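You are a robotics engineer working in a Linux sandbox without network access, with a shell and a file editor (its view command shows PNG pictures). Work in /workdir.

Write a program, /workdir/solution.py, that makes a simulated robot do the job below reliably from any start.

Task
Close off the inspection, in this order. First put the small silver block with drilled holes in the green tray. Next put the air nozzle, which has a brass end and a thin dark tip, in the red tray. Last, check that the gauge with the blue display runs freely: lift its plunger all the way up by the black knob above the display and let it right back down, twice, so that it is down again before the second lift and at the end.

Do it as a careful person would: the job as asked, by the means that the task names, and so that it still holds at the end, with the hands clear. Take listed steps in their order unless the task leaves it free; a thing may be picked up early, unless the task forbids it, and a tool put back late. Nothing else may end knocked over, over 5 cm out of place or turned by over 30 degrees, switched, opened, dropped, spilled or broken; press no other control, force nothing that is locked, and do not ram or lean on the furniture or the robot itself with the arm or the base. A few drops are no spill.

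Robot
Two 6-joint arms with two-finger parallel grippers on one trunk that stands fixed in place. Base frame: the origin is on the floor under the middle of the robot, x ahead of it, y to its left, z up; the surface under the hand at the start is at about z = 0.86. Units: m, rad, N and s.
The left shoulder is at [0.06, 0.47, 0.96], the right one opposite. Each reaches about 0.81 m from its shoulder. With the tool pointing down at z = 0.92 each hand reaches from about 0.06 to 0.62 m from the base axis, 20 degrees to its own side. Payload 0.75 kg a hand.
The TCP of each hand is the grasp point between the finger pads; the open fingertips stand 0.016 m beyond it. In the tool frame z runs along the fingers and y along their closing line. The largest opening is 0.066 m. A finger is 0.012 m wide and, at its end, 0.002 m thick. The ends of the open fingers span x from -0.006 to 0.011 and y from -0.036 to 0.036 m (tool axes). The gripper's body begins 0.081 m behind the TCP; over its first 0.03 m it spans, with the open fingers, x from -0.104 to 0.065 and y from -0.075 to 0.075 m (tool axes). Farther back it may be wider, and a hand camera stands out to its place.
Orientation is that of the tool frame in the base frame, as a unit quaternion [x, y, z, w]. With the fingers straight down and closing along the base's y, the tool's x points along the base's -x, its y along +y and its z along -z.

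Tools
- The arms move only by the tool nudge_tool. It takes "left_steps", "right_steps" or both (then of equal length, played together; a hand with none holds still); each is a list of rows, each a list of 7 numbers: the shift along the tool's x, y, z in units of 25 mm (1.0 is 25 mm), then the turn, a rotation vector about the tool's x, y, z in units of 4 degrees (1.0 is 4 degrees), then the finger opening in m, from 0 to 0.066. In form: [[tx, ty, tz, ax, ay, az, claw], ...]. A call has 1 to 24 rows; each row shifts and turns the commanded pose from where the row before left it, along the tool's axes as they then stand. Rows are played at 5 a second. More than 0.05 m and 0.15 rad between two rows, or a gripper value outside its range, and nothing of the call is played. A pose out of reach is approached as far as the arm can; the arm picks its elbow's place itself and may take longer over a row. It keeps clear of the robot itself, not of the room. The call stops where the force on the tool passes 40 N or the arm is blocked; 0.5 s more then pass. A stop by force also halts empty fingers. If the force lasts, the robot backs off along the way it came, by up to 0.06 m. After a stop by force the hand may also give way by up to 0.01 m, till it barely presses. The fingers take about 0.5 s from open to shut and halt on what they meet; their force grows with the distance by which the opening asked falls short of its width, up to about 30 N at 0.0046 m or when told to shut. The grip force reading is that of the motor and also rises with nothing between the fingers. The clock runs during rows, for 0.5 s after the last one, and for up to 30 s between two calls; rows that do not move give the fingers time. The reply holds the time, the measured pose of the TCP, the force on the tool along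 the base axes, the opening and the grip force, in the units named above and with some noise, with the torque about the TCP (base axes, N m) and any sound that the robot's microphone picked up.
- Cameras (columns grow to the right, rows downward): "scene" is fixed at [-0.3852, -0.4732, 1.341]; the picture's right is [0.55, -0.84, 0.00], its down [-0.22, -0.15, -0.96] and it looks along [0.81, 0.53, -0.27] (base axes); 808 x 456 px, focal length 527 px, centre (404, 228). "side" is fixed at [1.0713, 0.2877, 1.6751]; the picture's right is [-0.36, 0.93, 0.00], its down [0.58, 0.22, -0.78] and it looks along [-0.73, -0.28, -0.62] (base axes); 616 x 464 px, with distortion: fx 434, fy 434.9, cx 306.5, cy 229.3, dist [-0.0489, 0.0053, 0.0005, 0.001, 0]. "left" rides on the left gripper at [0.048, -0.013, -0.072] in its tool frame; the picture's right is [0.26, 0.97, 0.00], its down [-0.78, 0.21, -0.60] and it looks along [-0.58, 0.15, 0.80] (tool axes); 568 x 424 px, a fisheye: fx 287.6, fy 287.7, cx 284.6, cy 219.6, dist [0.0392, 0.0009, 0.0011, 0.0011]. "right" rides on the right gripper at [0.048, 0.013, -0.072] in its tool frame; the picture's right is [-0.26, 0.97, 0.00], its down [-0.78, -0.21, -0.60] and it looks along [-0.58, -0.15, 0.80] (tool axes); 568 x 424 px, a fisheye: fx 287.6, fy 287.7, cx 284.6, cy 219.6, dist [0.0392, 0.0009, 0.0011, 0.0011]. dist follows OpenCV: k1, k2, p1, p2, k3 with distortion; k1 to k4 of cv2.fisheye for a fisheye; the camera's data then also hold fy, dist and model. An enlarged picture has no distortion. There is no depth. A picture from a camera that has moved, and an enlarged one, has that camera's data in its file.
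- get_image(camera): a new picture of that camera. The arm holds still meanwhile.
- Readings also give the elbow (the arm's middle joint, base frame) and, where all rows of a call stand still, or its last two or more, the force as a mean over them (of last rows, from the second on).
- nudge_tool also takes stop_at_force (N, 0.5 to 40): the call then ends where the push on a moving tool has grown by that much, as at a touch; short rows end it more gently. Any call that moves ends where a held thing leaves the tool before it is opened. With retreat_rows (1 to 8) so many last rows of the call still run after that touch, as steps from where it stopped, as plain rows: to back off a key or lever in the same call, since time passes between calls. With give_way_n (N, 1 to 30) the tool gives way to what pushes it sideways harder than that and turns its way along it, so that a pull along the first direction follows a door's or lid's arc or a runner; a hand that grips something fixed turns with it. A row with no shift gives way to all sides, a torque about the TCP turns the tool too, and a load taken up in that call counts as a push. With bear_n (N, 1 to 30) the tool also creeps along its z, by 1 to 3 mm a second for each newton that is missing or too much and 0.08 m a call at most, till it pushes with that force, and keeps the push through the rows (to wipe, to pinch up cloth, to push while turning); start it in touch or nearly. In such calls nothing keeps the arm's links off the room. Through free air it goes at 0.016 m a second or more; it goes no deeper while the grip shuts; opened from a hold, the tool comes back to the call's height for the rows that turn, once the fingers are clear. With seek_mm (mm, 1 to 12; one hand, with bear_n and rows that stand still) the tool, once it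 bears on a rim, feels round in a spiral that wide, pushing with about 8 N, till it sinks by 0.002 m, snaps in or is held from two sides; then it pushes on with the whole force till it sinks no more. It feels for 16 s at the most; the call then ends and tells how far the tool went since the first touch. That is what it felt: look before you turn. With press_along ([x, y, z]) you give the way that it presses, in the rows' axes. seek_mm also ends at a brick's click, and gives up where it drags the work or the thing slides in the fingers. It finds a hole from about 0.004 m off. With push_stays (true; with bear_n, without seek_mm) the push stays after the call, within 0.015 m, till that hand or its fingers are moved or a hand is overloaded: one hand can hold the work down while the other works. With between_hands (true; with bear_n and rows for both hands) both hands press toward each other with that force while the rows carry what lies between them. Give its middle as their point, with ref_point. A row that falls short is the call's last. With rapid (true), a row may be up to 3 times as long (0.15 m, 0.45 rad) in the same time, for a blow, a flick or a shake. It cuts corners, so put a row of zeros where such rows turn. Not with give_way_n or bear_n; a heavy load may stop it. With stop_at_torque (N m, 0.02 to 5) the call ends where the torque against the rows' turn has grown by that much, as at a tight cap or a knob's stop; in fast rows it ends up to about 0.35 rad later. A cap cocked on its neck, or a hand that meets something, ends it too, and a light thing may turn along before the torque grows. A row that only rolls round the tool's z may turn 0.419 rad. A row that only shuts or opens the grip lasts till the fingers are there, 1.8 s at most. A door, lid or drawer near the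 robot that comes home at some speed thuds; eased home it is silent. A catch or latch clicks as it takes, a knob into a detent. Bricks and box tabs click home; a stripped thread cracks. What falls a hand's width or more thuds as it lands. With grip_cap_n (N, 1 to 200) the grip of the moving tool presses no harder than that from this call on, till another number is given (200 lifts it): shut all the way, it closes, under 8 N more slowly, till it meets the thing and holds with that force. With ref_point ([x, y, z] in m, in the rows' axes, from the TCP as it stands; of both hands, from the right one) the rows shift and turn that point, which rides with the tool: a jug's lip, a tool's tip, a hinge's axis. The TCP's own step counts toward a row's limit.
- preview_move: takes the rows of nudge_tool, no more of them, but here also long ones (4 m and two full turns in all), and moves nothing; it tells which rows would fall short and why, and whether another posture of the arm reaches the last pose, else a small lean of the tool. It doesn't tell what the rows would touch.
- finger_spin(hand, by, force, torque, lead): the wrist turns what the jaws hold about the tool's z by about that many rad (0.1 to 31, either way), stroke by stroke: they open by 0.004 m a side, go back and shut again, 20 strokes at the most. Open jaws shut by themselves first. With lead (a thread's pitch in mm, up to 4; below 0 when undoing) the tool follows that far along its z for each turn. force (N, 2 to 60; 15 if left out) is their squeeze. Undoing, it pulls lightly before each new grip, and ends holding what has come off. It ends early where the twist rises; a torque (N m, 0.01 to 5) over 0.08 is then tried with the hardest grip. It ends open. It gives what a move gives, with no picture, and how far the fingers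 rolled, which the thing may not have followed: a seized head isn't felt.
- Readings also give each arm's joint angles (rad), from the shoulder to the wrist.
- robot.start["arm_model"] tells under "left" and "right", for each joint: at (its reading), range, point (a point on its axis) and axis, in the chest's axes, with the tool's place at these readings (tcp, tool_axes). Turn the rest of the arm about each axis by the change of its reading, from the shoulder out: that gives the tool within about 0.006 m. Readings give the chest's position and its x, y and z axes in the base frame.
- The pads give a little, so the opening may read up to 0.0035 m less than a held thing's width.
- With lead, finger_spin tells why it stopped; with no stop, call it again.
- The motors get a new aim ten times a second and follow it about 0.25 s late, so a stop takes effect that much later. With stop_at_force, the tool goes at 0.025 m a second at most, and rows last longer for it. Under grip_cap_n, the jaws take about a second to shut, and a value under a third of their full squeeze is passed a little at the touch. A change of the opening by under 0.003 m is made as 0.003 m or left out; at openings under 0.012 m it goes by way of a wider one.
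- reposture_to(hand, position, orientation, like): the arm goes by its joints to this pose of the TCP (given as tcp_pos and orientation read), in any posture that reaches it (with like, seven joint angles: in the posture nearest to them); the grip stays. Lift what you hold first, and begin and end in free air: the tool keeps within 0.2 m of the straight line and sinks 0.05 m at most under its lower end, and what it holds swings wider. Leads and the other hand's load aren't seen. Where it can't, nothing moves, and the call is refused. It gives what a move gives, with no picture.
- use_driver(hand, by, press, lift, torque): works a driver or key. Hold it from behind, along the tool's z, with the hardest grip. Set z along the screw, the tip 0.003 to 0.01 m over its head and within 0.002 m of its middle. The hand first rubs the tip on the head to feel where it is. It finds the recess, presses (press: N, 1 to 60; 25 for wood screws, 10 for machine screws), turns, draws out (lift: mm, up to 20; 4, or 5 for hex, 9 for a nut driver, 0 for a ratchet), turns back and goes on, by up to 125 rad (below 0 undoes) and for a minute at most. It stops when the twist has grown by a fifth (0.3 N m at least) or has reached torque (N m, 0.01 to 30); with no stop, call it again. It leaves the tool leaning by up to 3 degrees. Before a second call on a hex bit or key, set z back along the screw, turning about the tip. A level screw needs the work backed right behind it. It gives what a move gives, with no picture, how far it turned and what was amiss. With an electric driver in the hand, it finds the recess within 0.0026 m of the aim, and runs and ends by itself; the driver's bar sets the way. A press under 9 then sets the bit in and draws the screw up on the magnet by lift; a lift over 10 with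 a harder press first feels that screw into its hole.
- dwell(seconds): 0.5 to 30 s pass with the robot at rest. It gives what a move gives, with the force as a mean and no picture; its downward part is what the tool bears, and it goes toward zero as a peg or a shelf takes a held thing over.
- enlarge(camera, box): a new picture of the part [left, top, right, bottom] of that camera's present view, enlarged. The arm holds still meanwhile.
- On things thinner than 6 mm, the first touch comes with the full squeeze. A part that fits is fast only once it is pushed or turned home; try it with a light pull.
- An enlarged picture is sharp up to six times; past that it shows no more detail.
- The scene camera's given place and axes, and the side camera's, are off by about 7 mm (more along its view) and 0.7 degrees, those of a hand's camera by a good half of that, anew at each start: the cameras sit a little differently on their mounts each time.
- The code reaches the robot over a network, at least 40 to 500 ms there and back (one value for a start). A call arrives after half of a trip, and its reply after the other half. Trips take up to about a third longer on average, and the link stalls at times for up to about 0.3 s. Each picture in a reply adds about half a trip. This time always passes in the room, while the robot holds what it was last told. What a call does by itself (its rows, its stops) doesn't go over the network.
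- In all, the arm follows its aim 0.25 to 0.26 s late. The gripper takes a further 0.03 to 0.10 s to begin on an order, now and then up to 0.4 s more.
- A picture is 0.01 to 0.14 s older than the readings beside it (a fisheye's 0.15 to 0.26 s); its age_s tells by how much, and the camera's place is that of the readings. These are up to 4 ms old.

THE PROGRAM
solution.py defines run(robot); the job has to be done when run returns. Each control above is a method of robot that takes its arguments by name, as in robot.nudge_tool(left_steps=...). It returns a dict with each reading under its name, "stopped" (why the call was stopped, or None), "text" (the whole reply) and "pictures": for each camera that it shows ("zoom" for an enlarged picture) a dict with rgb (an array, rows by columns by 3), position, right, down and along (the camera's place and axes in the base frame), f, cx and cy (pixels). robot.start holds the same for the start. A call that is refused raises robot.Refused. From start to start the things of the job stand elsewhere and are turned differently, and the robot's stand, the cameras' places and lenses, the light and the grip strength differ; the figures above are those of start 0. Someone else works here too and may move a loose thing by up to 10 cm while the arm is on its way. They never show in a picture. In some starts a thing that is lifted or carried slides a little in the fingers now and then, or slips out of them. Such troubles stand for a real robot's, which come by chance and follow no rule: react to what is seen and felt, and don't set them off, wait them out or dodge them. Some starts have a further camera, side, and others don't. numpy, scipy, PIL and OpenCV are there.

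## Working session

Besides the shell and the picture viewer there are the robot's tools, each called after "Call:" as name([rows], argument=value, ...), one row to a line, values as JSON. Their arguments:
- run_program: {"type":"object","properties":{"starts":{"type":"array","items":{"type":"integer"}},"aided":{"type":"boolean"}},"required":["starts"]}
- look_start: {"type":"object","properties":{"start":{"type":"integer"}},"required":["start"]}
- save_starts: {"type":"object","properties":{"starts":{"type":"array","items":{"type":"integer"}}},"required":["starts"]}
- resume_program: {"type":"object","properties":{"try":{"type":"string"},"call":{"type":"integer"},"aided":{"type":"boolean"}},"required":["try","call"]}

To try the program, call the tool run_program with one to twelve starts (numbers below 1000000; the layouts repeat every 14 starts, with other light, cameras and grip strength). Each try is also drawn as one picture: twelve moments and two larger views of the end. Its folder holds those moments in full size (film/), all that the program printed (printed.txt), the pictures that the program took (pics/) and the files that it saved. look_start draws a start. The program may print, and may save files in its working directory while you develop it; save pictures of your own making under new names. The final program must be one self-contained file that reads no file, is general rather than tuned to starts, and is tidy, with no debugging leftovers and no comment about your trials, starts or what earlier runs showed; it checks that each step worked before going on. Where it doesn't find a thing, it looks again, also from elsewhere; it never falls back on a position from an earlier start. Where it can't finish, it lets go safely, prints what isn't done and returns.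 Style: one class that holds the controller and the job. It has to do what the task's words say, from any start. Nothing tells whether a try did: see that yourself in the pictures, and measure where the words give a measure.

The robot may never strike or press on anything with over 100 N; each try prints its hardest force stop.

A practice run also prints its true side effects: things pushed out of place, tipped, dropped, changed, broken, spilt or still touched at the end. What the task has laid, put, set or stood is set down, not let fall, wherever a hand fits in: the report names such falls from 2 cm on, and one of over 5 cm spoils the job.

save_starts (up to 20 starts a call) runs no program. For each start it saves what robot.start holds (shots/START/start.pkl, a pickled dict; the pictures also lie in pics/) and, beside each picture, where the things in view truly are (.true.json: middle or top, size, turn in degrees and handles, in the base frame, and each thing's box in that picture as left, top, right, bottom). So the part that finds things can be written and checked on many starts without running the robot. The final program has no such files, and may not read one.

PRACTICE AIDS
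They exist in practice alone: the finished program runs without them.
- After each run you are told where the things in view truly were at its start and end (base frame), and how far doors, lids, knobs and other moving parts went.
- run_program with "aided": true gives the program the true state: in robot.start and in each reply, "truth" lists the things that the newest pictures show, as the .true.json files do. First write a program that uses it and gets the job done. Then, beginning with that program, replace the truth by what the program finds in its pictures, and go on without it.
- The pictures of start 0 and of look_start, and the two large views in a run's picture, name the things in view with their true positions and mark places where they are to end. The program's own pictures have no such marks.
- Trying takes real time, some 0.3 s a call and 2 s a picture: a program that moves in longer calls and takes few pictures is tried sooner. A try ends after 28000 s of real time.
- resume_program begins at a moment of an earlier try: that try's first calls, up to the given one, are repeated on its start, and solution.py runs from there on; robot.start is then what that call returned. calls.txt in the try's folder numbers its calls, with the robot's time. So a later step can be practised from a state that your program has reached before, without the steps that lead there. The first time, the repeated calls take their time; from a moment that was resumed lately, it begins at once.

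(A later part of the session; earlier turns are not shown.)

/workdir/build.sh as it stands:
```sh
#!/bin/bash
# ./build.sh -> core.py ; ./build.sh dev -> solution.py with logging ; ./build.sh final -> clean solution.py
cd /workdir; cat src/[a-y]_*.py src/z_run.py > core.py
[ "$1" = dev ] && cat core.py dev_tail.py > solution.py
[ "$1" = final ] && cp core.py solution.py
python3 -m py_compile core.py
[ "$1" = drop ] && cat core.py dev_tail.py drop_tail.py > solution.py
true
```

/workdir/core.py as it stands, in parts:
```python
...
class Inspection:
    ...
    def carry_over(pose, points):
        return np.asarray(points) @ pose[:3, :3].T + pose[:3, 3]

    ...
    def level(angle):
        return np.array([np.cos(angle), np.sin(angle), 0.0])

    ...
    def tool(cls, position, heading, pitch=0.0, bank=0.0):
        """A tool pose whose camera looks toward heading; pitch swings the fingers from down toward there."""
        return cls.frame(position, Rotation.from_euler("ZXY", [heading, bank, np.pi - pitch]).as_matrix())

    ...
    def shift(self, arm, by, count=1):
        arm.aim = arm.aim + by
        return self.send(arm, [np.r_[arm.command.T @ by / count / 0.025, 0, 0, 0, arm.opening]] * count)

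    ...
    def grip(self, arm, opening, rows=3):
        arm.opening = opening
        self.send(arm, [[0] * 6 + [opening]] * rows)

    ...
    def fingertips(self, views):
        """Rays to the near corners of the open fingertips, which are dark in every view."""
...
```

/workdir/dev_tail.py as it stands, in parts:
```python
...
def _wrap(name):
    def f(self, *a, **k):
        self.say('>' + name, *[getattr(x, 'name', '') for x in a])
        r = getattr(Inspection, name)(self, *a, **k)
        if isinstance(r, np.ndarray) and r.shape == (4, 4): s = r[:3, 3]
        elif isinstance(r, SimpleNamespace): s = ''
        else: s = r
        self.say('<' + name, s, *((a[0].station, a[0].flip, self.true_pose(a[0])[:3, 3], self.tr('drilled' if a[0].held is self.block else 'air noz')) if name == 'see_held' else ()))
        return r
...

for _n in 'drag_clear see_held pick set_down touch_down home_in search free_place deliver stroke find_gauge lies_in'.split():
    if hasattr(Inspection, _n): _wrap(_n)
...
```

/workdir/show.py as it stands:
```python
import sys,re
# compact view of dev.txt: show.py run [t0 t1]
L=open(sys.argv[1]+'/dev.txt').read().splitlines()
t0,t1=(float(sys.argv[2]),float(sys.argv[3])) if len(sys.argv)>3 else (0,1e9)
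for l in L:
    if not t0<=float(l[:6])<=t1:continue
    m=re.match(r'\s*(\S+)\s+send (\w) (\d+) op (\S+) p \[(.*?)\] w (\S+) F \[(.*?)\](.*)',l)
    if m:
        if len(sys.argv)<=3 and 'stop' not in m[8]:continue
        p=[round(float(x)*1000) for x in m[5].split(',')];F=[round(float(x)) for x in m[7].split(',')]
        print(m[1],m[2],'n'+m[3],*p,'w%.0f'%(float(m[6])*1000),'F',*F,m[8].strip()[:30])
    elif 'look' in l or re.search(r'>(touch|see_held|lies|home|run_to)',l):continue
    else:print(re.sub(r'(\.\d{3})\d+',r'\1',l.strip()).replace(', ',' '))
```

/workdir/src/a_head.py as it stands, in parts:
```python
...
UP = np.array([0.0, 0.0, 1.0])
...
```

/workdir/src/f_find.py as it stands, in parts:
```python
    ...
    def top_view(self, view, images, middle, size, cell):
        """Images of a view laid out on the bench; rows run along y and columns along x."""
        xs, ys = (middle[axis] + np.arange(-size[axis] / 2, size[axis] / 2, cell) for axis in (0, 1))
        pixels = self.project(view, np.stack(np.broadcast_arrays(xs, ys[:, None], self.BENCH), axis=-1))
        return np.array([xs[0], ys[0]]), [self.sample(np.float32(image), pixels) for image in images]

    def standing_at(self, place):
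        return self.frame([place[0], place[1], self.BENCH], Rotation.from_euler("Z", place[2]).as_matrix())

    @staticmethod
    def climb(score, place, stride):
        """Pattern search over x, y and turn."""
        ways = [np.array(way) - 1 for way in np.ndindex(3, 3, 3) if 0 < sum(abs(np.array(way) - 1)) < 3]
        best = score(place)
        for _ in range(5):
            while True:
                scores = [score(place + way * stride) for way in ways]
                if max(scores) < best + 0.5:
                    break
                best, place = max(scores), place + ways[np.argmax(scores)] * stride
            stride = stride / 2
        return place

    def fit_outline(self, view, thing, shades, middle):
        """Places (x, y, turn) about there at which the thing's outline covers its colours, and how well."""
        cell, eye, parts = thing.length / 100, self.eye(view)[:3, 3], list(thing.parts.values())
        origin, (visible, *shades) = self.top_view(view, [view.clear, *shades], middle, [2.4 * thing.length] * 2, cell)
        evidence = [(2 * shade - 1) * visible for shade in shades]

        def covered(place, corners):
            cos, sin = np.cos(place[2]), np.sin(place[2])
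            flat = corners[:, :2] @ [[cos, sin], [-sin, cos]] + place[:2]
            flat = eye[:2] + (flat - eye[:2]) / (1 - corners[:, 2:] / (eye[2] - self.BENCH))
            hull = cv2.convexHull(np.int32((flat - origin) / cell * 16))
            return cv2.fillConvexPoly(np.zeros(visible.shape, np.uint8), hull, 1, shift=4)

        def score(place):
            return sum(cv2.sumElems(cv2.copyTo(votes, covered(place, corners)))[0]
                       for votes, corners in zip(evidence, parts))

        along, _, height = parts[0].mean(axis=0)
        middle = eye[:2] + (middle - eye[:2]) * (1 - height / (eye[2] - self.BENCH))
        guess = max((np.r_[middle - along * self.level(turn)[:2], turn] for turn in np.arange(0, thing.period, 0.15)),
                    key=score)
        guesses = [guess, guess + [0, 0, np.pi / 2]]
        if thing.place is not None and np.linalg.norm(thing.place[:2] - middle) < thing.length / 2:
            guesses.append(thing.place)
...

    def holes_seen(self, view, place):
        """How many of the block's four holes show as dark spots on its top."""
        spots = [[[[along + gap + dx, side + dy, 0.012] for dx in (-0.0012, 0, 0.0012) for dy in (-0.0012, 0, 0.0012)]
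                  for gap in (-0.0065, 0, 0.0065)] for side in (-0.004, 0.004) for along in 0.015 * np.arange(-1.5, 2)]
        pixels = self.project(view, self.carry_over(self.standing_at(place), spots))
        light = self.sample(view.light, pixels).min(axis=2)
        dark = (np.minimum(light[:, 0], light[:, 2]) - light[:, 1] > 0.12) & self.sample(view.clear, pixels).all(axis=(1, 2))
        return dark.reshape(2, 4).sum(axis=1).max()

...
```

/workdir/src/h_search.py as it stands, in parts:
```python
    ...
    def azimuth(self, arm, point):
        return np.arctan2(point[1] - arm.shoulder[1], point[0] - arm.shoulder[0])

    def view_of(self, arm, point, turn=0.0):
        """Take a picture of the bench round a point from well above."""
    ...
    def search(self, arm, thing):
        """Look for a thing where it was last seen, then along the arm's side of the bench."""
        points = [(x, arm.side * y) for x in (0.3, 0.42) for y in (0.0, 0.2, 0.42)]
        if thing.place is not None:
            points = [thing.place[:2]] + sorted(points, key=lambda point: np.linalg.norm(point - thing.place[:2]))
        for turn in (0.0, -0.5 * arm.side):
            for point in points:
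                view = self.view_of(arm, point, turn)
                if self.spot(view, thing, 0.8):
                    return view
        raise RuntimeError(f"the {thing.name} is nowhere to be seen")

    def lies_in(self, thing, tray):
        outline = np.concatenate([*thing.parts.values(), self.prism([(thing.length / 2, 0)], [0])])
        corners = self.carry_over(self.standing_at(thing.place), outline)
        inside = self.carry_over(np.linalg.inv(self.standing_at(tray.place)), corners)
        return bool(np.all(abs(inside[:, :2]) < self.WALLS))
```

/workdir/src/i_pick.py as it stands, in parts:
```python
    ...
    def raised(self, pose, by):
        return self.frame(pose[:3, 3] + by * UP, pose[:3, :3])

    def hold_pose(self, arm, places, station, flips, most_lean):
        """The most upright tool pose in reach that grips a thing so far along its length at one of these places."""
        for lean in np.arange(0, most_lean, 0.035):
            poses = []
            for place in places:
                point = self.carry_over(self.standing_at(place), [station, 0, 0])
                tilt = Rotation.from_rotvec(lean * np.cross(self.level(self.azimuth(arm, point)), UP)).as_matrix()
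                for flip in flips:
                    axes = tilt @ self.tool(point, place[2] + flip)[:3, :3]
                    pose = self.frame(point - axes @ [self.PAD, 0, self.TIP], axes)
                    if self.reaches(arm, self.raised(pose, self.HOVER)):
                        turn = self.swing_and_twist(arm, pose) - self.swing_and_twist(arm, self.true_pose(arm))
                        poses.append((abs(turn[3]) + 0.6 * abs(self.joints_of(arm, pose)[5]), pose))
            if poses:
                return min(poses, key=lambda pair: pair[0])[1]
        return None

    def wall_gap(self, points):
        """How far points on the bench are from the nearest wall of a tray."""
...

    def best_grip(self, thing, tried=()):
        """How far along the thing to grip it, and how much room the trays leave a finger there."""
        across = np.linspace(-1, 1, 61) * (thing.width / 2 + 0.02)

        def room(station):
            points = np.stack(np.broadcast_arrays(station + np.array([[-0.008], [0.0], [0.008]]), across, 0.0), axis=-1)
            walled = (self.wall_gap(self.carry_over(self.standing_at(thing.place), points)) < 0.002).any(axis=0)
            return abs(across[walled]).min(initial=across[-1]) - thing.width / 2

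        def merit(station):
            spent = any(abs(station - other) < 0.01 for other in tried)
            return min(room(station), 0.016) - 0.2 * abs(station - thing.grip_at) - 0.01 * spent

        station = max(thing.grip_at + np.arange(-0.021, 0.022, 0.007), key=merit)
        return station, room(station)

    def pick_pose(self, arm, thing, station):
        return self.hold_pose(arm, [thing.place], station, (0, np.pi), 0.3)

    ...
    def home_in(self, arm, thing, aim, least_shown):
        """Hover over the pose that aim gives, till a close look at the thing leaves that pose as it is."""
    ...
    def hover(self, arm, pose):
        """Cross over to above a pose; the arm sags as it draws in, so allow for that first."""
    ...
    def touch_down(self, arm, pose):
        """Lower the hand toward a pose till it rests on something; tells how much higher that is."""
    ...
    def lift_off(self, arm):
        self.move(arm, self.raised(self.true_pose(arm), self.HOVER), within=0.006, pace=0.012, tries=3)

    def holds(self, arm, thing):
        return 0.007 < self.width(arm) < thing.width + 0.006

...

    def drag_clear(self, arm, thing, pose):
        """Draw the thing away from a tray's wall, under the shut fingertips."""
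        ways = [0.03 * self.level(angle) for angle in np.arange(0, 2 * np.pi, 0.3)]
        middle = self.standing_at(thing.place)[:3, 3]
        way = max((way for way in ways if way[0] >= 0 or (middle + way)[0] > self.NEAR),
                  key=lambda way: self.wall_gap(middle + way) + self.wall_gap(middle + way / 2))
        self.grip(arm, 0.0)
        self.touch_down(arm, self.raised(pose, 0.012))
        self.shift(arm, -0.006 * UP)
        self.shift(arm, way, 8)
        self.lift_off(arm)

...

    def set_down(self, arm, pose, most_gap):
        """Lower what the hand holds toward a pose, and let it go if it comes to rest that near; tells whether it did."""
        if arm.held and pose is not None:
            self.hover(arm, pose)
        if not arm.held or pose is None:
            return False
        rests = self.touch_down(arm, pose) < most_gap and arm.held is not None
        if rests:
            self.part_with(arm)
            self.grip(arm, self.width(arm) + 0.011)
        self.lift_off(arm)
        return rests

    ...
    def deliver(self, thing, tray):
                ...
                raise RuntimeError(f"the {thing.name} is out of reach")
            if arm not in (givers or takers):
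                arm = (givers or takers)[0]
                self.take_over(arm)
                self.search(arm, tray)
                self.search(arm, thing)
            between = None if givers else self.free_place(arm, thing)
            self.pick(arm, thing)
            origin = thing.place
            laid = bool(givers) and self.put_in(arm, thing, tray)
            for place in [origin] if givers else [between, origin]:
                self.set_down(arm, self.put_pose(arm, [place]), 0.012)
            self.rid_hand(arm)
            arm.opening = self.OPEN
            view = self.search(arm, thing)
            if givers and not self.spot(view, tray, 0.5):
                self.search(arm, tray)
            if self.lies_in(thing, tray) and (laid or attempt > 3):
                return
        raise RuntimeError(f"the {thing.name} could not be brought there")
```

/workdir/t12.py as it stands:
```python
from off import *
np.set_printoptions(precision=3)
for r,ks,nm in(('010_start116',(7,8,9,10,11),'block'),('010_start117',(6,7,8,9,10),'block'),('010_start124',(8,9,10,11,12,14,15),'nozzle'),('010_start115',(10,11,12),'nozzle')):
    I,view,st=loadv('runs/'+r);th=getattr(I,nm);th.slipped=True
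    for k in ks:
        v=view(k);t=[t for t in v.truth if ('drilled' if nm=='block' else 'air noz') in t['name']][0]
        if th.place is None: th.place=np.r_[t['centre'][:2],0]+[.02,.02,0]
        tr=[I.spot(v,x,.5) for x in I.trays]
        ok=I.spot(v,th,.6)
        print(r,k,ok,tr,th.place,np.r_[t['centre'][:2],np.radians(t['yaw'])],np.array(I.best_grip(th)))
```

Call:
run_program(starts=[115,116,117,124], aided=true)

```text
start 115: the program ran to its end; ended at 372 s after 314 calls; force stops 0; side effects: none; picture: runs/011_start115/film.png
truly, at the start (base frame, m): drilled aluminium block middle [0.284, -0.057, 0.866], turned 169.0 degrees; green pass tray middle [0.402, -0.328, 0.875], turned 62.0 degrees; brass air nozzle middle [0.417, -0.123, 0.867], turned -124.0 degrees; red reject tray middle [0.282, 0.06, 0.875], turned -141.0 degrees; gauge plunger middle [0.7, -0.24, 0.985], slid to -0.0 (shut 0.0, open 0.04); parts scale tare button middle [0.514, -0.465, 0.879], slid to -0.0 (shut 0.0, open 0.002); scorched ring middle [0.51, 0.31, 0.863], turned -90.0 degrees; blue rag middle [0.549, -0.594, 0.863], its own corners [[0.49, -0.545, 0.861], [0.489, -0.55, 0.863], [0.491, -0.551, 0.865], [0.494, -0.546, 0.866]], 27% lying open; spring clip middle [0.532, 0.648, 0.866], turned 88.0 degrees; parts scale middle [0.6, -0.41, 0.869], turned -90.0 degrees; insulating tape middle [0.52, -0.26, 0.869], turned -90.0 degrees; socket screw middle [0.485, 0.229, 0.865], turned -102.0 degrees; spring clip middle [0.55, 0.65, 0.866], turned -92.0 degrees; scorched ring middle [0.56, 0.298, 0.863], turned -90.0 degrees; yellow clip tray middle [0.55, 0.67, 0.875], turned -90.0 degrees; spring clip middle [0.568, 0.648, 0.866], turned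 -87.0 degrees
truly, at the end (base frame, m): drilled aluminium block middle [0.398, -0.336, 0.87], turned -164.0 degrees; green pass tray middle [0.398, -0.337, 0.875], turned 61.0 degrees; brass air nozzle middle [0.246, 0.033, 0.871], turned -99.0 degrees; red reject tray middle [0.246, 0.045, 0.875], turned -141.0 degrees; gauge plunger middle [0.7, -0.24, 0.985], slid to -0.0 (shut 0.0, open 0.04); parts scale tare button middle [0.514, -0.465, 0.879], slid to -0.0 (shut 0.0, open 0.002); scorched ring middle [0.51, 0.31, 0.863], turned -90.0 degrees; blue rag middle [0.549, -0.594, 0.863], its own corners [[0.49, -0.545, 0.861], [0.489, -0.55, 0.863], [0.491, -0.551, 0.865], [0.494, -0.546, 0.866]], 27% lying open; spring clip middle [0.532, 0.648, 0.866], turned 88.0 degrees; socket screw middle [0.485, 0.229, 0.865], turned -102.0 degrees; parts scale middle [0.6, -0.41, 0.869], turned -90.0 degrees; spring clip middle [0.55, 0.65, 0.866], turned -92.0 degrees; insulating tape middle [0.52, -0.26, 0.869], turned -90.0 degrees; scorched ring middle [0.56, 0.298, 0.863], turned -90.0 degrees; yellow clip tray middle [0.55, 0.67, 0.875], turned -90.0 degrees; spring clip middle [0.568, 0.648, 0.866], turned -87.0 degrees
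truly, parts that move: gauge plunger slides from 0 (shut) to 40 (open) mm: -0 at the start, -0 to -0 on the way, -0 at the end; parts scale tare button slides from 0 (shut) to 2 (open) mm: -0 at the start, -0 to -0 on the way, -0 at the end; throttle knob turns from -90 (shut) to 90 (open) degrees: 90 at the start, 90 to 90 on the way, 90 at the end
The inspection is closed off.

start 116: the program ran to its end; ended at 659 s after 431 calls; force stops 0; side effects: reject tray was pushed out of place; picture: runs/011_start116/film.png
truly, at the start (base frame, m): drilled aluminium block middle [0.316, -0.057, 0.866], turned 103.0 degrees; green pass tray middle [0.267, -0.28, 0.875], turned 119.0 degrees; brass air nozzle middle [0.422, -0.118, 0.867], turned 62.0 degrees; red reject tray middle [0.252, 0.076, 0.875], turned 72.0 degrees; gauge plunger middle [0.7, -0.19, 0.985], slid to -0.0 (shut 0.0, open 0.04); parts scale tare button middle [0.514, -0.415, 0.879], slid to -0.0 (shut 0.0, open 0.002); scorched ring middle [0.51, 0.36, 0.863], turned -90.0 degrees; blue rag middle [0.549, -0.544, 0.863], its own corners [[0.49, -0.495, 0.861], [0.489, -0.5, 0.863], [0.491, -0.501, 0.865], [0.494, -0.496, 0.866]], 27% lying open; socket screw middle [0.485, 0.279, 0.865], turned -102.0 degrees; scorched ring middle [0.56, 0.348, 0.863], turned -90.0 degrees; parts scale middle [0.6, -0.36, 0.869], turned -90.0 degrees; socket screw middle [0.537, 0.254, 0.865], turned -66.0 degrees; socket screw middle [0.572, 0.298, 0.865], turned -21.0 degrees; push-in fitting middle [0.67, 0.49, 0.91], turned -90.0 degrees; insulating tape middle [0.52, -0.21, 0.869], turned -90.0 degrees
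truly, at the end (base frame, m): drilled aluminium block middle [0.257, -0.285, 0.87], turned 77.0 degrees; green pass tray middle [0.256, -0.285, 0.875], turned 120.0 degrees; brass air nozzle middle [0.284, 0.053, 0.884], turned 136.0 degrees; red reject tray middle [0.304, 0.093, 0.875], turned 51.0 degrees; gauge plunger middle [0.7, -0.19, 0.985], slid to -0.0 (shut 0.0, open 0.04); parts scale tare button middle [0.514, -0.415, 0.879], slid to -0.0 (shut 0.0, open 0.002); scorched ring middle [0.51, 0.36, 0.863], turned -90.0 degrees; blue rag middle [0.549, -0.544, 0.863], its own corners [[0.49, -0.495, 0.861], [0.489, -0.5, 0.863], [0.491, -0.501, 0.865], [0.494, -0.496, 0.866]], 27% lying open; socket screw middle [0.485, 0.279, 0.865], turned -102.0 degrees; scorched ring middle [0.56, 0.348, 0.863], turned -90.0 degrees; parts scale middle [0.6, -0.36, 0.869], turned -90.0 degrees; socket screw middle [0.572, 0.298, 0.865], turned -21.0 degrees
truly, parts that move: gauge plunger slides from 0 (shut) to 40 (open) mm: -0 at the start, -0 to -0 on the way, -0 at the end; parts scale tare button slides from 0 (shut) to 2 (open) mm: -0 at the start, -0 to -0 on the way, -0 at the end; throttle knob turns from -90 (shut) to 90 (open) degrees: 90 at the start, 90 to 90 on the way, 90 at the end
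Stopped: the nozzle could not be brought there. Not done: nozzle into the red tray, gauge's plunger up and down twice.

start 117: the program ran to its end; ended at 162 s after 147 calls; force stops 0; side effects: none; picture: runs/011_start117/film.png
truly, at the start (base frame, m): drilled aluminium block middle [0.223, -0.194, 0.866], turned -179.0 degrees; green pass tray middle [0.317, -0.486, 0.875], turned 52.0 degrees; brass air nozzle middle [0.375, -0.153, 0.867], turned 12.0 degrees; red reject tray middle [0.319, 0.041, 0.875], turned 75.0 degrees; gauge plunger middle [0.7, -0.29, 0.985], slid to -0.0 (shut 0.0, open 0.04); parts scale tare button middle [0.514, -0.515, 0.879], slid to -0.0 (shut 0.0, open 0.002); spring clip middle [0.515, 0.596, 0.866], turned -85.0 degrees; spring clip middle [0.532, 0.598, 0.866], turned 88.0 degrees; insulating tape middle [0.52, -0.31, 0.869], turned -90.0 degrees; spring clip middle [0.514, 0.645, 0.866], turned 91.0 degrees; spring clip middle [0.55, 0.6, 0.866], turned -92.0 degrees; yellow clip tray middle [0.55, 0.62, 0.875], turned -90.0 degrees; spring clip middle [0.532, 0.645, 0.866], turned -89.0 degrees; parts scale middle [0.6, -0.46, 0.869], turned -90.0 degrees; scorched ring middle [0.51, 0.26, 0.863], turned -90.0 degrees; spring clip middle [0.568, 0.598, 0.866], turned -87.0 degrees
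truly, at the end (base frame, m): drilled aluminium block middle [0.303, -0.475, 0.87], turned -169.0 degrees; green pass tray middle [0.304, -0.473, 0.875], turned 54.0 degrees; brass air nozzle middle [0.319, 0.042, 0.871], turned 32.0 degrees; red reject tray middle [0.319, 0.042, 0.875], turned 76.0 degrees; gauge plunger middle [0.7, -0.29, 0.985], slid to -0.0 (shut 0.0, open 0.04); parts scale tare button middle [0.514, -0.515, 0.879], slid to -0.0 (shut 0.0, open 0.002); spring clip middle [0.515, 0.596, 0.866], turned -85.0 degrees; spring clip middle [0.532, 0.598, 0.866], turned 88.0 degrees; spring clip middle [0.514, 0.645, 0.866], turned 91.0 degrees; spring clip middle [0.55, 0.6, 0.866], turned -92.0 degrees; insulating tape middle [0.52, -0.31, 0.869], turned -90.0 degrees; yellow clip tray middle [0.55, 0.62, 0.875], turned -90.0 degrees; spring clip middle [0.532, 0.645, 0.866], turned -89.0 degrees; scorched ring middle [0.51, 0.26, 0.863], turned -90.0 degrees; spring clip middle [0.568, 0.598, 0.866], turned -87.0 degrees; spring clip middle [0.55, 0.647, 0.866], turned -85.0 degrees
truly, parts that move: gauge plunger slides from 0 (shut) to 40 (open) mm: -0 at the start, -0 to -0 on the way, -0 at the end; parts scale tare button slides from 0 (shut) to 2 (open) mm: -0 at the start, -0 to -0 on the way, -0 at the end; throttle knob turns from -90 (shut) to 90 (open) degrees: 90 at the start, 90 to 90 on the way, 90 at the end
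The inspection is closed off.

start 124: the program ran to its end; ended at 415 s after 357 calls; force stops 0; side effects: none; picture: runs/011_start124/film.png
truly, at the start (base frame, m): drilled aluminium block middle [0.421, -0.207, 0.866], turned 166.0 degrees; green pass tray middle [0.331, -0.346, 0.875], turned -103.0 degrees; brass air nozzle middle [0.381, -0.144, 0.867], turned 3.0 degrees; red reject tray middle [0.309, 0.051, 0.875], turned 58.0 degrees; gauge plunger middle [0.7, -0.24, 0.985], slid to -0.0 (shut 0.0, open 0.04); parts scale tare button middle [0.514, -0.465, 0.879], slid to -0.0 (shut 0.0, open 0.002); scorched ring middle [0.51, 0.31, 0.863], turned -90.0 degrees; blue rag middle [0.549, -0.594, 0.863], its own corners [[0.49, -0.545, 0.861], [0.489, -0.55, 0.863], [0.491, -0.551, 0.865], [0.494, -0.546, 0.866]], 27% lying open; spring clip middle [0.532, 0.648, 0.866], turned 88.0 degrees; insulating tape middle [0.52, -0.26, 0.869], turned -90.0 degrees; parts scale middle [0.6, -0.41, 0.869], turned -90.0 degrees; socket screw middle [0.485, 0.229, 0.865], turned -102.0 degrees; spring clip middle [0.55, 0.65, 0.866], turned -92.0 degrees; scorched ring middle [0.56, 0.298, 0.863], turned -90.0 degrees; yellow clip tray middle [0.55, 0.67, 0.875], turned -90.0 degrees; spring clip middle [0.568, 0.648, 0.866], turned -87.0 degrees
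truly, at the end (base frame, m): drilled aluminium block middle [0.332, -0.363, 0.87], turned -141.0 degrees; green pass tray middle [0.333, -0.365, 0.875], turned -99.0 degrees; brass air nozzle middle [0.319, 0.021, 0.884], turned 93.0 degrees; red reject tray middle [0.309, 0.052, 0.875], turned 58.0 degrees; gauge plunger middle [0.7, -0.24, 0.985], slid to -0.0 (shut 0.0, open 0.04); parts scale tare button middle [0.514, -0.465, 0.879], slid to -0.0 (shut 0.0, open 0.002); scorched ring middle [0.51, 0.31, 0.863], turned -90.0 degrees; spring clip middle [0.532, 0.648, 0.866], turned 88.0 degrees; blue rag middle [0.549, -0.594, 0.863], its own corners [[0.49, -0.545, 0.861], [0.489, -0.55, 0.863], [0.491, -0.551, 0.865], [0.494, -0.546, 0.866]], 27% lying open; socket screw middle [0.485, 0.229, 0.865], turned -102.0 degrees; spring clip middle [0.55, 0.65, 0.866], turned -92.0 degrees; scorched ring middle [0.56, 0.298, 0.863], turned -90.0 degrees; yellow clip tray middle [0.55, 0.67, 0.875], turned -90.0 degrees; parts scale middle [0.6, -0.41, 0.869], turned -90.0 degrees; insulating tape middle [0.52, -0.26, 0.869], turned -90.0 degrees; spring clip middle [0.568, 0.648, 0.866], turned -87.0 degrees
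truly, parts that move: gauge plunger slides from 0 (shut) to 40 (open) mm: -0 at the start, -0 to -0 on the way, -0 at the end; parts scale tare button slides from 0 (shut) to 2 (open) mm: -0 at the start, -0 to -0 on the way, -0 at the end; throttle knob turns from -90 (shut) to 90 (open) degrees: 90 at the start, 90 to 90 on the way, 90 at the end
Stopped: the nozzle could not be brought there. Not done: nozzle into the red tray, gauge's plunger up and down twice.
```

```bash
cd /workdir && cat > ev2.sh <<'EOF'
#!/bin/bash
# ev2.sh run startpattern n
python3 show.py runs/$1 | sed -n "/$2/,\$p" | grep -v -E "^[0-9.]+ ([<>](search|set_down|pick|free|deliver)|<drag|<lies| spot [0-9]+ (green|red) tray False)" | sed -E "s/\{'name.*'centre': (\[[^]]*\]).*'yaw': ([-0-9.]+) 'tilt': ([0-9]+).*/\1 \2 \3/; s/ True//; s/0\.([0-9]{3})/\1/g; s/ truth/ T/; s/ spot//; s/None //" | cut -c1-120 | head -$3
EOF
chmod +x ev2.sh; ./ev2.sh 011_start116 "DROP False spot nozzle" 45; echo; ./ev2.sh 011_start124 "DROP False spot nozzle" 30; echo;  ./ev2.sh 011_start115 "DROP False spot nozzle" 45
```

```text
221.2 DROP False nozzle 051
228.6  21 nozzle [297 048 434] T [289 0.04 896] 0.44 28
228.6  21 red tray [252 075 1.224] T [252 076 875] 1.26 0
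235.7  22 red tray [251 074 1.24] T [252 076 875] 1.26 0
235.7  22 nozzle [313 040 418] T [289 0.04 896] 0.44 28
245.1  23 red tray [257 073 1.356] T [0.26 074 875] 1.36 0
245.1  23 nozzle [241 033 2.486] T [265 036 884] 2.78 73
252.9  24 red tray [0.26 073 1.35] T [0.26 074 875] 1.36 0
252.9  24 nozzle [264 041 2.882] T [265 036 884] 2.78 73
259.4  25 red tray [257 072 1.358] T [0.26 074 875] 1.36 0
259.4  25 nozzle [251 038 2.764] T [265 036 884] 2.78 73
265.5  26 red tray [257 072 1.358] T [0.26 074 875] 1.36 0
265.5  26 nozzle [254 039 2.834] T [265 036 884] 2.78 73
265.5 <home_in [271 034 876]
265.5 >drag_clear right nozzle
283.1 <touch_down -004
296.9  27 nozzle [267 055 2.818] T [262 052 884] 2.71 90
296.9  27 red tray [263 093 1.28] T [263 095 875] 1.29 0
305.3  28 red tray [262 092 1.286] T [263 095 875] 1.29 0
305.3  28 nozzle [268 041 2.636] T [262 052 884] 2.71 90
311.6  29 red tray [279 077 1.19] T [279 0.08 875] 1.19 0
311.6  29 nozzle [276 028 2.534] T [274 038 884] 2.6 90
316.7  30 red tray [278 077 1.19] T [279 0.08 875] 1.19 0
316.7  30 nozzle [282 025 2.558] T [274 038 884] 2.6 90
321.6  31 nozzle [271 032 2.566] T [274 038 884] 2.6 90
326.6  32 red tray [279 076 1.19] T [279 0.08 875] 1.19 0
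326.6  32 nozzle [282 027 2.55] T [274 038 884] 2.6 90
326.6 <home_in None
332.7  33 nozzle [277 041 2.668] T [274 038 884] 2.6 90
332.7  33 red tray [279 078 1.182] T [279 0.08 875] 1.19 0
341.2  34 red tray [277 078 1.172] T [279 0.08 875] 1.19 0
341.2  34 nozzle [258 042 2.63] T [274 038 884] 2.6 90
347.2  35 red tray [278 078 1.176] T [279 0.08 875] 1.19 0
347.2  35 nozzle [264 042 2.678] T [274 038 884] 2.6 90
347.2 <home_in [280 034 876]
347.2 >drag_clear right nozzle
364.9 <touch_down -004
375.4  36 nozzle [272 033 2.678] T [268 029 884] 2.55 144
375.4  36 red tray [281 0.07 1.01] T [281 072 875] 1.03 0
383.8  37 red tray [279 0.07 1.026] T [281 072 875] 1.03 0
383.8  37 nozzle [252 034 2.518] T [268 029 884] 2.55 144
390.3  38 red tray [280 070 1.018] T [281 072 875] 1.03 0
390.3  38 nozzle [0.26 034 2.59] T [268 029 884] 2.55 144
390.3 <home_in [275 024 876]
390.3 >drag_clear right nozzle

128.9 DROP False nozzle 040
134.8  14 nozzle [318 033 1.714] T [319 021 884] 1.62 36
134.8  14 red tray [305 054 1.012] T [309 052 875] 1.01 0
142.7  15 red tray [304 055 1.026] T [309 052 875] 1.01 0
142.7  15 nozzle [310 006 1.602] T [319 021 884] 1.62 36
147.1  16 nozzle [311 021 1.594] T [319 021 884] 1.62 36
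151.7  17 red tray [303 055 1.026] T [309 052 875] 1.01 0
151.7  17 nozzle [311 008 1.602] T [319 021 884] 1.62 36
156.2  18 nozzle [312 020 1.578] T [319 021 884] 1.62 36
160.5  19 red tray [303 055 1.026] T [309 052 875] 1.01 0
160.5  19 nozzle [310 009 1.61] T [319 021 884] 1.62 36
160.5 <home_in None
166.5  20 nozzle [319 031 1.706] T [319 021 884] 1.62 36
166.5  20 red tray [304 053 1.026] T [309 052 875] 1.01 0
174.3  21 red tray [303 055 1.026] T [309 052 875] 1.01 0
174.3  21 nozzle [310 005 1.602] T [319 021 884] 1.62 36
178.7  22 nozzle [311 021 1.586] T [319 021 884] 1.62 36
183.0  23 red tray [303 055 1.026] T [309 052 875] 1.01 0
183.0  23 nozzle [310 009 1.602] T [319 021 884] 1.62 36
187.3  24 nozzle [312 020 1.578] T [319 021 884] 1.62 36
191.6  25 red tray [303 055 1.026] T [309 052 875] 1.01 0
191.6  25 nozzle [310 008 1.61] T [319 021 884] 1.62 36
191.6 <home_in None
197.6  26 nozzle [319 032 1.714] T [319 021 884] 1.62 36
197.6  26 red tray [305 054 1.026] T [309 052 875] 1.01 0
205.7  27 red tray [303 055 1.026] T [309 052 875] 1.01 0
205.7  27 nozzle [310 005 1.604] T [319 021 884] 1.62 36
210.2  28 nozzle [311 021 1.586] T [319 021 884] 1.62 36
213.6  29 red tray [304 056 1.026] T [309 052 875] 1.01 0
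213.6  29 nozzle [311 0.01 1.57] T [319 021 884] 1.62 36

132.5 DROP False nozzle 039
140.3  13 nozzle [328 091 5.724] T [324 077 884] -0.75 90
140.3  13 red tray [279 061 3.836] T [282 0.06 875] -2.46 0
146.5  14 nozzle False [328 091 5.724] T [324 077 884] -0.75 90
146.5 <home_in None
150.8  15 nozzle [326 089 5.668] T [324 077 884] -0.75 90
150.8  15 red tray [279 061 694] T [282 0.06 875] -2.46 0
157.0  16 nozzle [319 085 5.588] T [324 077 884] -0.75 90
167.2  17 red tray [278 061 694] T [282 0.06 875] -2.46 0
167.2  17 nozzle [327 075 5.556] T [324 077 884] -0.75 90
170.4  18 red tray [278 061 678] T [282 0.06 875] -2.46 0
170.4  18 nozzle [325 076 5.564] T [324 077 884] -0.75 90
170.4 <home_in [310 085 875]
170.4 >drag_clear right nozzle
183.2 <touch_down 016
194.3  19 nozzle [306 080 5.684] T [307 068 883] -0.72 147
194.3  19 red tray [265 052 0.67] T [269 051 875] -2.46 0
200.2  20 red tray [265 052 672] T [269 051 875] -2.46 0
200.2  20 nozzle [301 075 5.638] T [307 068 883] -0.72 147
207.8  21 red tray [265 051 0.68] T [269 051 875] -2.46 0
207.8  21 nozzle [311 063 5.582] T [307 068 883] -0.72 147
213.1  22 red tray [265 051 686] T [269 051 875] -2.46 0
213.1  22 nozzle [308 065 5.582] T [307 068 883] -0.72 147
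213.1 <home_in [293 075 875]
213.1 >drag_clear right nozzle
221.3 <touch_down 017
231.3  23 nozzle [294 074 5.766] T [295 065 883] -0.61 147
231.3  23 red tray [255 048 678] T [259 047 875] -2.46 0
237.6  24 red tray [256 048 686] T [259 047 875] -2.46 0
237.6  24 nozzle [298 061 5.686] T [295 065 883] -0.61 147
237.6 <home_in [265 081 875]
248.5 <touch_down 008
255.1  25 red tray [255 048 678] T [258 048 875] -2.46 0
255.1  25 nozzle [295 064 5.686] T [294 066 883] -0.61 147
255.1 <home_in [274 077 875]
255.1 >drag_clear right nozzle
264.6 <touch_down 016
274.9  26 nozzle [283 069 5.75] T [284 0.06 883] -0.61 147
274.9  26 red tray [245 042 672] T [249 042 875] -2.46 0
281.2  27 red tray [245 042 694] T [249 042 875] -2.46 0
281.2  27 nozzle [287 055 5.67] T [284 0.06 883] -0.61 147
281.2 <home_in [255 077 875]
291.6 <touch_down 007
300.8 <see_held -042 0.0 [209 043 922] [0.24 046 925] 4.0 167
300.8 <home_in None
```

```bash
cd /workdir
python3 - <<'EOF'
def sub(p,a,b):
    s=open(p).read(); assert a in s,(p,a); open(p,'w').write(s.replace(a,b))
p='src/f_find.py';s=open(p).read()
a=s.index('    def standing_at');b=s.index('    def holes_seen')
s=s[:a]+'''    def standing_at(self, place):
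        """The pose for a place: x, y and turn on the bench and, of a thing that leans, its tilt and height."""
        x, y, turn, tilt, height = [*place, 0.0, 0.0][:5]
        cos, sin, run, rise = np.cos(turn), np.sin(turn), np.cos(tilt), np.sin(tilt)
        return np.array([[cos * run, -sin, -cos * rise, x], [sin * run, cos, -sin * rise, y],
                         [rise, 0.0, run, self.BENCH + height], [0.0, 0.0, 0.0, 1.0]])

    @staticmethod
    def climb(score, place, stride):
        """Pattern search over as many of a place's leading numbers as there are strides."""
        ways = np.array(list(np.ndindex(*[3] * len(stride)))) - 1
        ways = np.pad(ways[np.isin(abs(ways).sum(axis=1), (1, 2))] * stride, ((0, 0), (0, len(place) - len(stride))))
        best = score(place)
        for _ in range(5):
            while True:
                scores = [score(place + way) for way in ways]
                if max(scores) < best + 0.5:
                    break
                best, place = max(scores), place + ways[np.argmax(scores)]
            ways = ways / 2
        return place

    def outline_tests(self, view, thing, shades, middle):
        """Two tests of places about there: how much of its colours the thing's outline covers, and how cleanly."""
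        cell, eye, parts = thing.length / 100, self.eye(view)[:3, 3], list(thing.parts.values())
        origin, (visible, *shades) = self.top_view(view, [view.clear, *shades], middle, [2.4 * thing.length] * 2, cell)
        evidence = [(2 * shade - 1) * visible for shade in shades]

        def covered(place):
            for corners in parts:
                rays = self.carry_over(self.standing_at(place), corners) - eye
                flat = eye[:2] + rays[:, :2] * (self.BENCH - eye[2]) / rays[:, 2:]
                hull = cv2.convexHull(np.int32((flat - origin) / cell * 16))
                yield cv2.fillConvexPoly(np.zeros(visible.shape, np.uint8), hull, 1, shift=4)

        def score(place):
            return sum(cv2.sumElems(cv2.copyTo(votes, inside))[0] for votes, inside in zip(evidence, covered(place)))

        def rate(place):
            fits, shown = [], []
            for shade, inside in zip(shades, covered(place)):
                around = cv2.dilate(inside, np.ones((13, 13))) - inside
                shown.append((inside * visible).sum() / max(1, inside.sum()))
                fits.append((inside * shade * visible).sum() / (1 + ((inside + around * shade) * visible).sum()))
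            return SimpleNamespace(place=place, fit=min(fits), shown=min(shown))

        return score, rate

    def fit_outline(self, view, thing, shades, middle):
        """Places at which the thing's outline covers its colours round a patch of its main one, with their rating."""
        score, rate = self.outline_tests(view, thing, shades, middle)
        eye, (along, _, height) = self.eye(view)[:3, 3], next(iter(thing.parts.values())).mean(axis=0)
        middle = eye[:2] + (middle - eye[:2]) * (1 - height / (eye[2] - self.BENCH))
        guess = max((np.r_[middle - along * self.level(turn)[:2], turn] for turn in np.arange(0, thing.period, 0.15)),
                    key=score)
        guesses = [guess, guess + [0, 0, np.pi / 2]]
        if thing.place is not None and np.linalg.norm(thing.place[:2] - middle) < 0.7 * thing.length:
            guesses = [thing.place] if len(thing.place) > 3 else guesses + [thing.place]
        return [rate(self.climb(score, guess, [0.08 * thing.length] * 2 + [0.13])) for guess in guesses]

'''+s[b:]
open(p,'w').write(s)

p='src/h_search.py'
sub(p,'''    def lies_in(''','''    def size_up(self, arm, thing):
        """See from two sides how a thing at a tray's wall has come to rest: flat, or leaning on the rim."""
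        views = [self.view_of(arm, thing.place[:2], turn) for turn in (-0.8, 0.8)]
        scores = [self.outline_tests(view, thing, [self.shade(view, name) for name in thing.parts], thing.place[:2])[0]
                  for view in views]

        def score(place):
            return sum(each(place) for each in scores)

        place = max((self.climb(score, np.r_[thing.place[:3], tilt, 0.015], [0.006, 0.006, 0.13, 0.13, 0.006])
                     for tilt in (-0.35, 0.0, 0.35)), key=score)
        thing.place = place if place[4] + abs(np.sin(place[3])) * thing.length / 2 > 0.02 else place[:3]

    def lies_in(''')
sub(p,'''        points = [(x, arm.side * y) for x in (0.3, 0.42) for y in (0.0, 0.2, 0.42)]
        if thing.place is not None:
''','''        points = [(x, arm.side * y) for x in (0.3, 0.42) for y in (0.0, 0.2, 0.42)]
        if thing.place is not None:
            thing.place = thing.place[:3]
''')

p='src/i_pick.py';s=open(p).read()
s=s.replace('''                point = self.carry_over(self.standing_at(place), [station, 0, 0])
                tilt = Rotation.from_rotvec(lean * np.cross(self.level(self.azimuth(arm, point)), UP)).as_matrix()
                for flip in flips:
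                    axes = tilt @ self.tool(point, place[2] + flip)[:3, :3]
''','''                point = self.carry_over(self.standing_at(place), [station, 0, 0])
                square = self.standing_at([*place[:3], *np.clip(place[3:4], -0.42, 0.42)])[:3, :3]
                tilt = Rotation.from_rotvec(lean * np.cross(self.level(self.azimuth(arm, point)), UP)).as_matrix()
                for flip in flips:
                    axes = tilt @ square @ self.tool(point, flip)[:3, :3]
''')
a=s.index('    def best_grip');b=s.index('    def pick_pose')
s=s[:a]+'''    def room_at(self, thing, station):
        """How much room the trays' walls leave a finger beside the thing, so far along it."""
        across = np.linspace(-1, 1, 61) * (thing.width / 2 + 0.02)
        points = np.stack(np.broadcast_arrays(station + np.array([[-0.008], [0.0], [0.008]]), across, 0.0), axis=-1)
        points = self.carry_over(self.standing_at(thing.place), points)
        walled = ((self.wall_gap(points) < 0.002) & (points[..., 2] < self.BENCH + 0.025)).any(axis=0)
        return abs(across[walled]).min(initial=across[-1]) - thing.width / 2

    def best_station(self, thing, tried=()):
        """How far along the thing to grip it: near its middle of weight, clear of walls, and not as tried before."""
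        return max(thing.grip_at + np.arange(-0.021, 0.022, 0.007),
                   key=lambda station: min(self.room_at(thing, station), 0.016) - 0.2 * abs(station - thing.grip_at)
                   - 0.01 * any(abs(station - other) < 0.01 for other in tried))

'''+s[b:]
a=s.index('    def drag_clear');b=s.index('    def set_down')
s=s[:a]+'''    def drag_clear(self, arm, thing):
        """Draw the thing away from a tray's wall, under the shut fingertips."""
        pose, middle = self.pick_pose(arm, thing, thing.grip_at), self.standing_at(thing.place)[:3, 3]
        ways = [0.03 * self.level(angle) for angle in np.arange(0, 2 * np.pi, 0.3)]
        way = max((way for way in ways if way[0] >= 0 or (middle + way)[0] > self.NEAR),
                  key=lambda way: self.wall_gap(middle + way) + self.wall_gap(middle + way / 2))
        if pose is not None:
            self.hover(arm, pose)
            self.grip(arm, 0.0)
            self.touch_down(arm, self.raised(pose, 0.012))
            self.shift(arm, -0.005 * UP)
            self.shift(arm, way, 8)
            self.lift_off(arm)

    def pick(self, arm, thing):
        """Take the thing up; where the fingers find no room beside it, try elsewhere along it, then draw it clear."""
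        spine = np.outer(np.linspace(-0.5, 0.5, 21), [thing.length, 0, 0])
        if self.wall_gap(self.carry_over(self.standing_at(thing.place), spine)).min() < 0.015:
            self.size_up(arm, thing)
        tried = []
        for _ in range(3):
            station, arm.opening = self.best_station(thing, tried), self.OPEN
            tried.append(station)
            pose = self.home_in(arm, thing, lambda: self.pick_pose(arm, thing, station), 0.6)
            if pose is None:
                return
            room = self.room_at(thing, station)
            if room < self.ROOM:
                continue
            arm.opening = thing.width + room
            if self.touch_down(arm, pose) < 0.01:
                self.grip(arm, 0.0)
                if self.holds(arm, thing):
                    arm.held, arm.station = thing, station
                    arm.flip = 0.0 if pose[:3, 0] @ self.level(thing.place[2]) < 0 else np.pi
                    self.lift_off(arm)
                    return
                self.grip(arm, thing.width + room)
            self.lift_off(arm)
        self.drag_clear(arm, thing)

'''+s[b:]
s=s.replace("origin = thing.place\n","origin = thing.place[:3]\n")
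s=s.replace('''            if self.lies_in(thing, tray) and (laid or attempt > 3):
''','''            cramped = self.room_at(thing, self.best_station(thing)) < self.ROOM + 0.003
            if self.lies_in(thing, tray) and (laid or cramped or attempt > 3):
''')
open(p,'w').write(s)
sub('src/a_head.py','''    SAG = ''','''    ROOM = 0.011                  # what a finger needs between a thing and a wall
    SAG = ''')
sub('dev_tail.py',"'drag_clear see_held pick ","'drag_clear size_up see_held pick ")
sub('dev_tail.py',"        elif isinstance(r, SimpleNamespace): s = ''\n","        elif isinstance(r, SimpleNamespace): s = ''\n        elif name == 'size_up': s = a[1].place\n")
EOF
./build.sh drop; time python3 t12.py 2>&1 | head -3;  sed -i 's/np.array(I.best_grip(th))/I.best_station(th)/' t12.py; time python3 t12.py | head -8
```

```text
Traceback (most recent call last):
  File "/workdir/t12.py", line 10, in <module>
    print(r,k,ok,tr,th.place,np.r_[t['centre'][:2],np.radians(t['yaw'])],np.array(I.best_grip(th)))
010_start116 7 True [True, False] [ 0.316 -0.212  2.845] [ 0.314 -0.213  3.089] -3.469446951953614e-18
010_start116 8 True [True, False] [ 0.311 -0.219 -0.005] [ 0.314 -0.213  3.089] -3.469446951953614e-18
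010_start116 9 True [True, False] [ 0.313 -0.217 -0.095] [ 0.314 -0.213  3.089] -3.469446951953614e-18
010_start116 10 True [True, False] [ 0.315 -0.213  2.923] [ 0.314 -0.213  3.089] -3.469446951953614e-18
010_start116 11 True [True, False] [ 0.313 -0.219  0.   ] [ 0.314 -0.213  3.089] -3.469446951953614e-18
010_start117 6 True [True, False] [ 0.328 -0.447 -1.121] [ 0.323 -0.45   2.164] 0.020999999999999994
010_start117 7 True [True, False] [ 0.328 -0.448 -1.105] [ 0.323 -0.45   2.164] 0.020999999999999994
010_start117 8 True [True, False] [ 0.32  -0.449  2.204] [ 0.323 -0.45   2.164] -0.021
real	0m1.257s
user	0m0.978s
sys	0m0.251s

real	0m5.182s
user	0m5.008s
sys	0m0.277s
```

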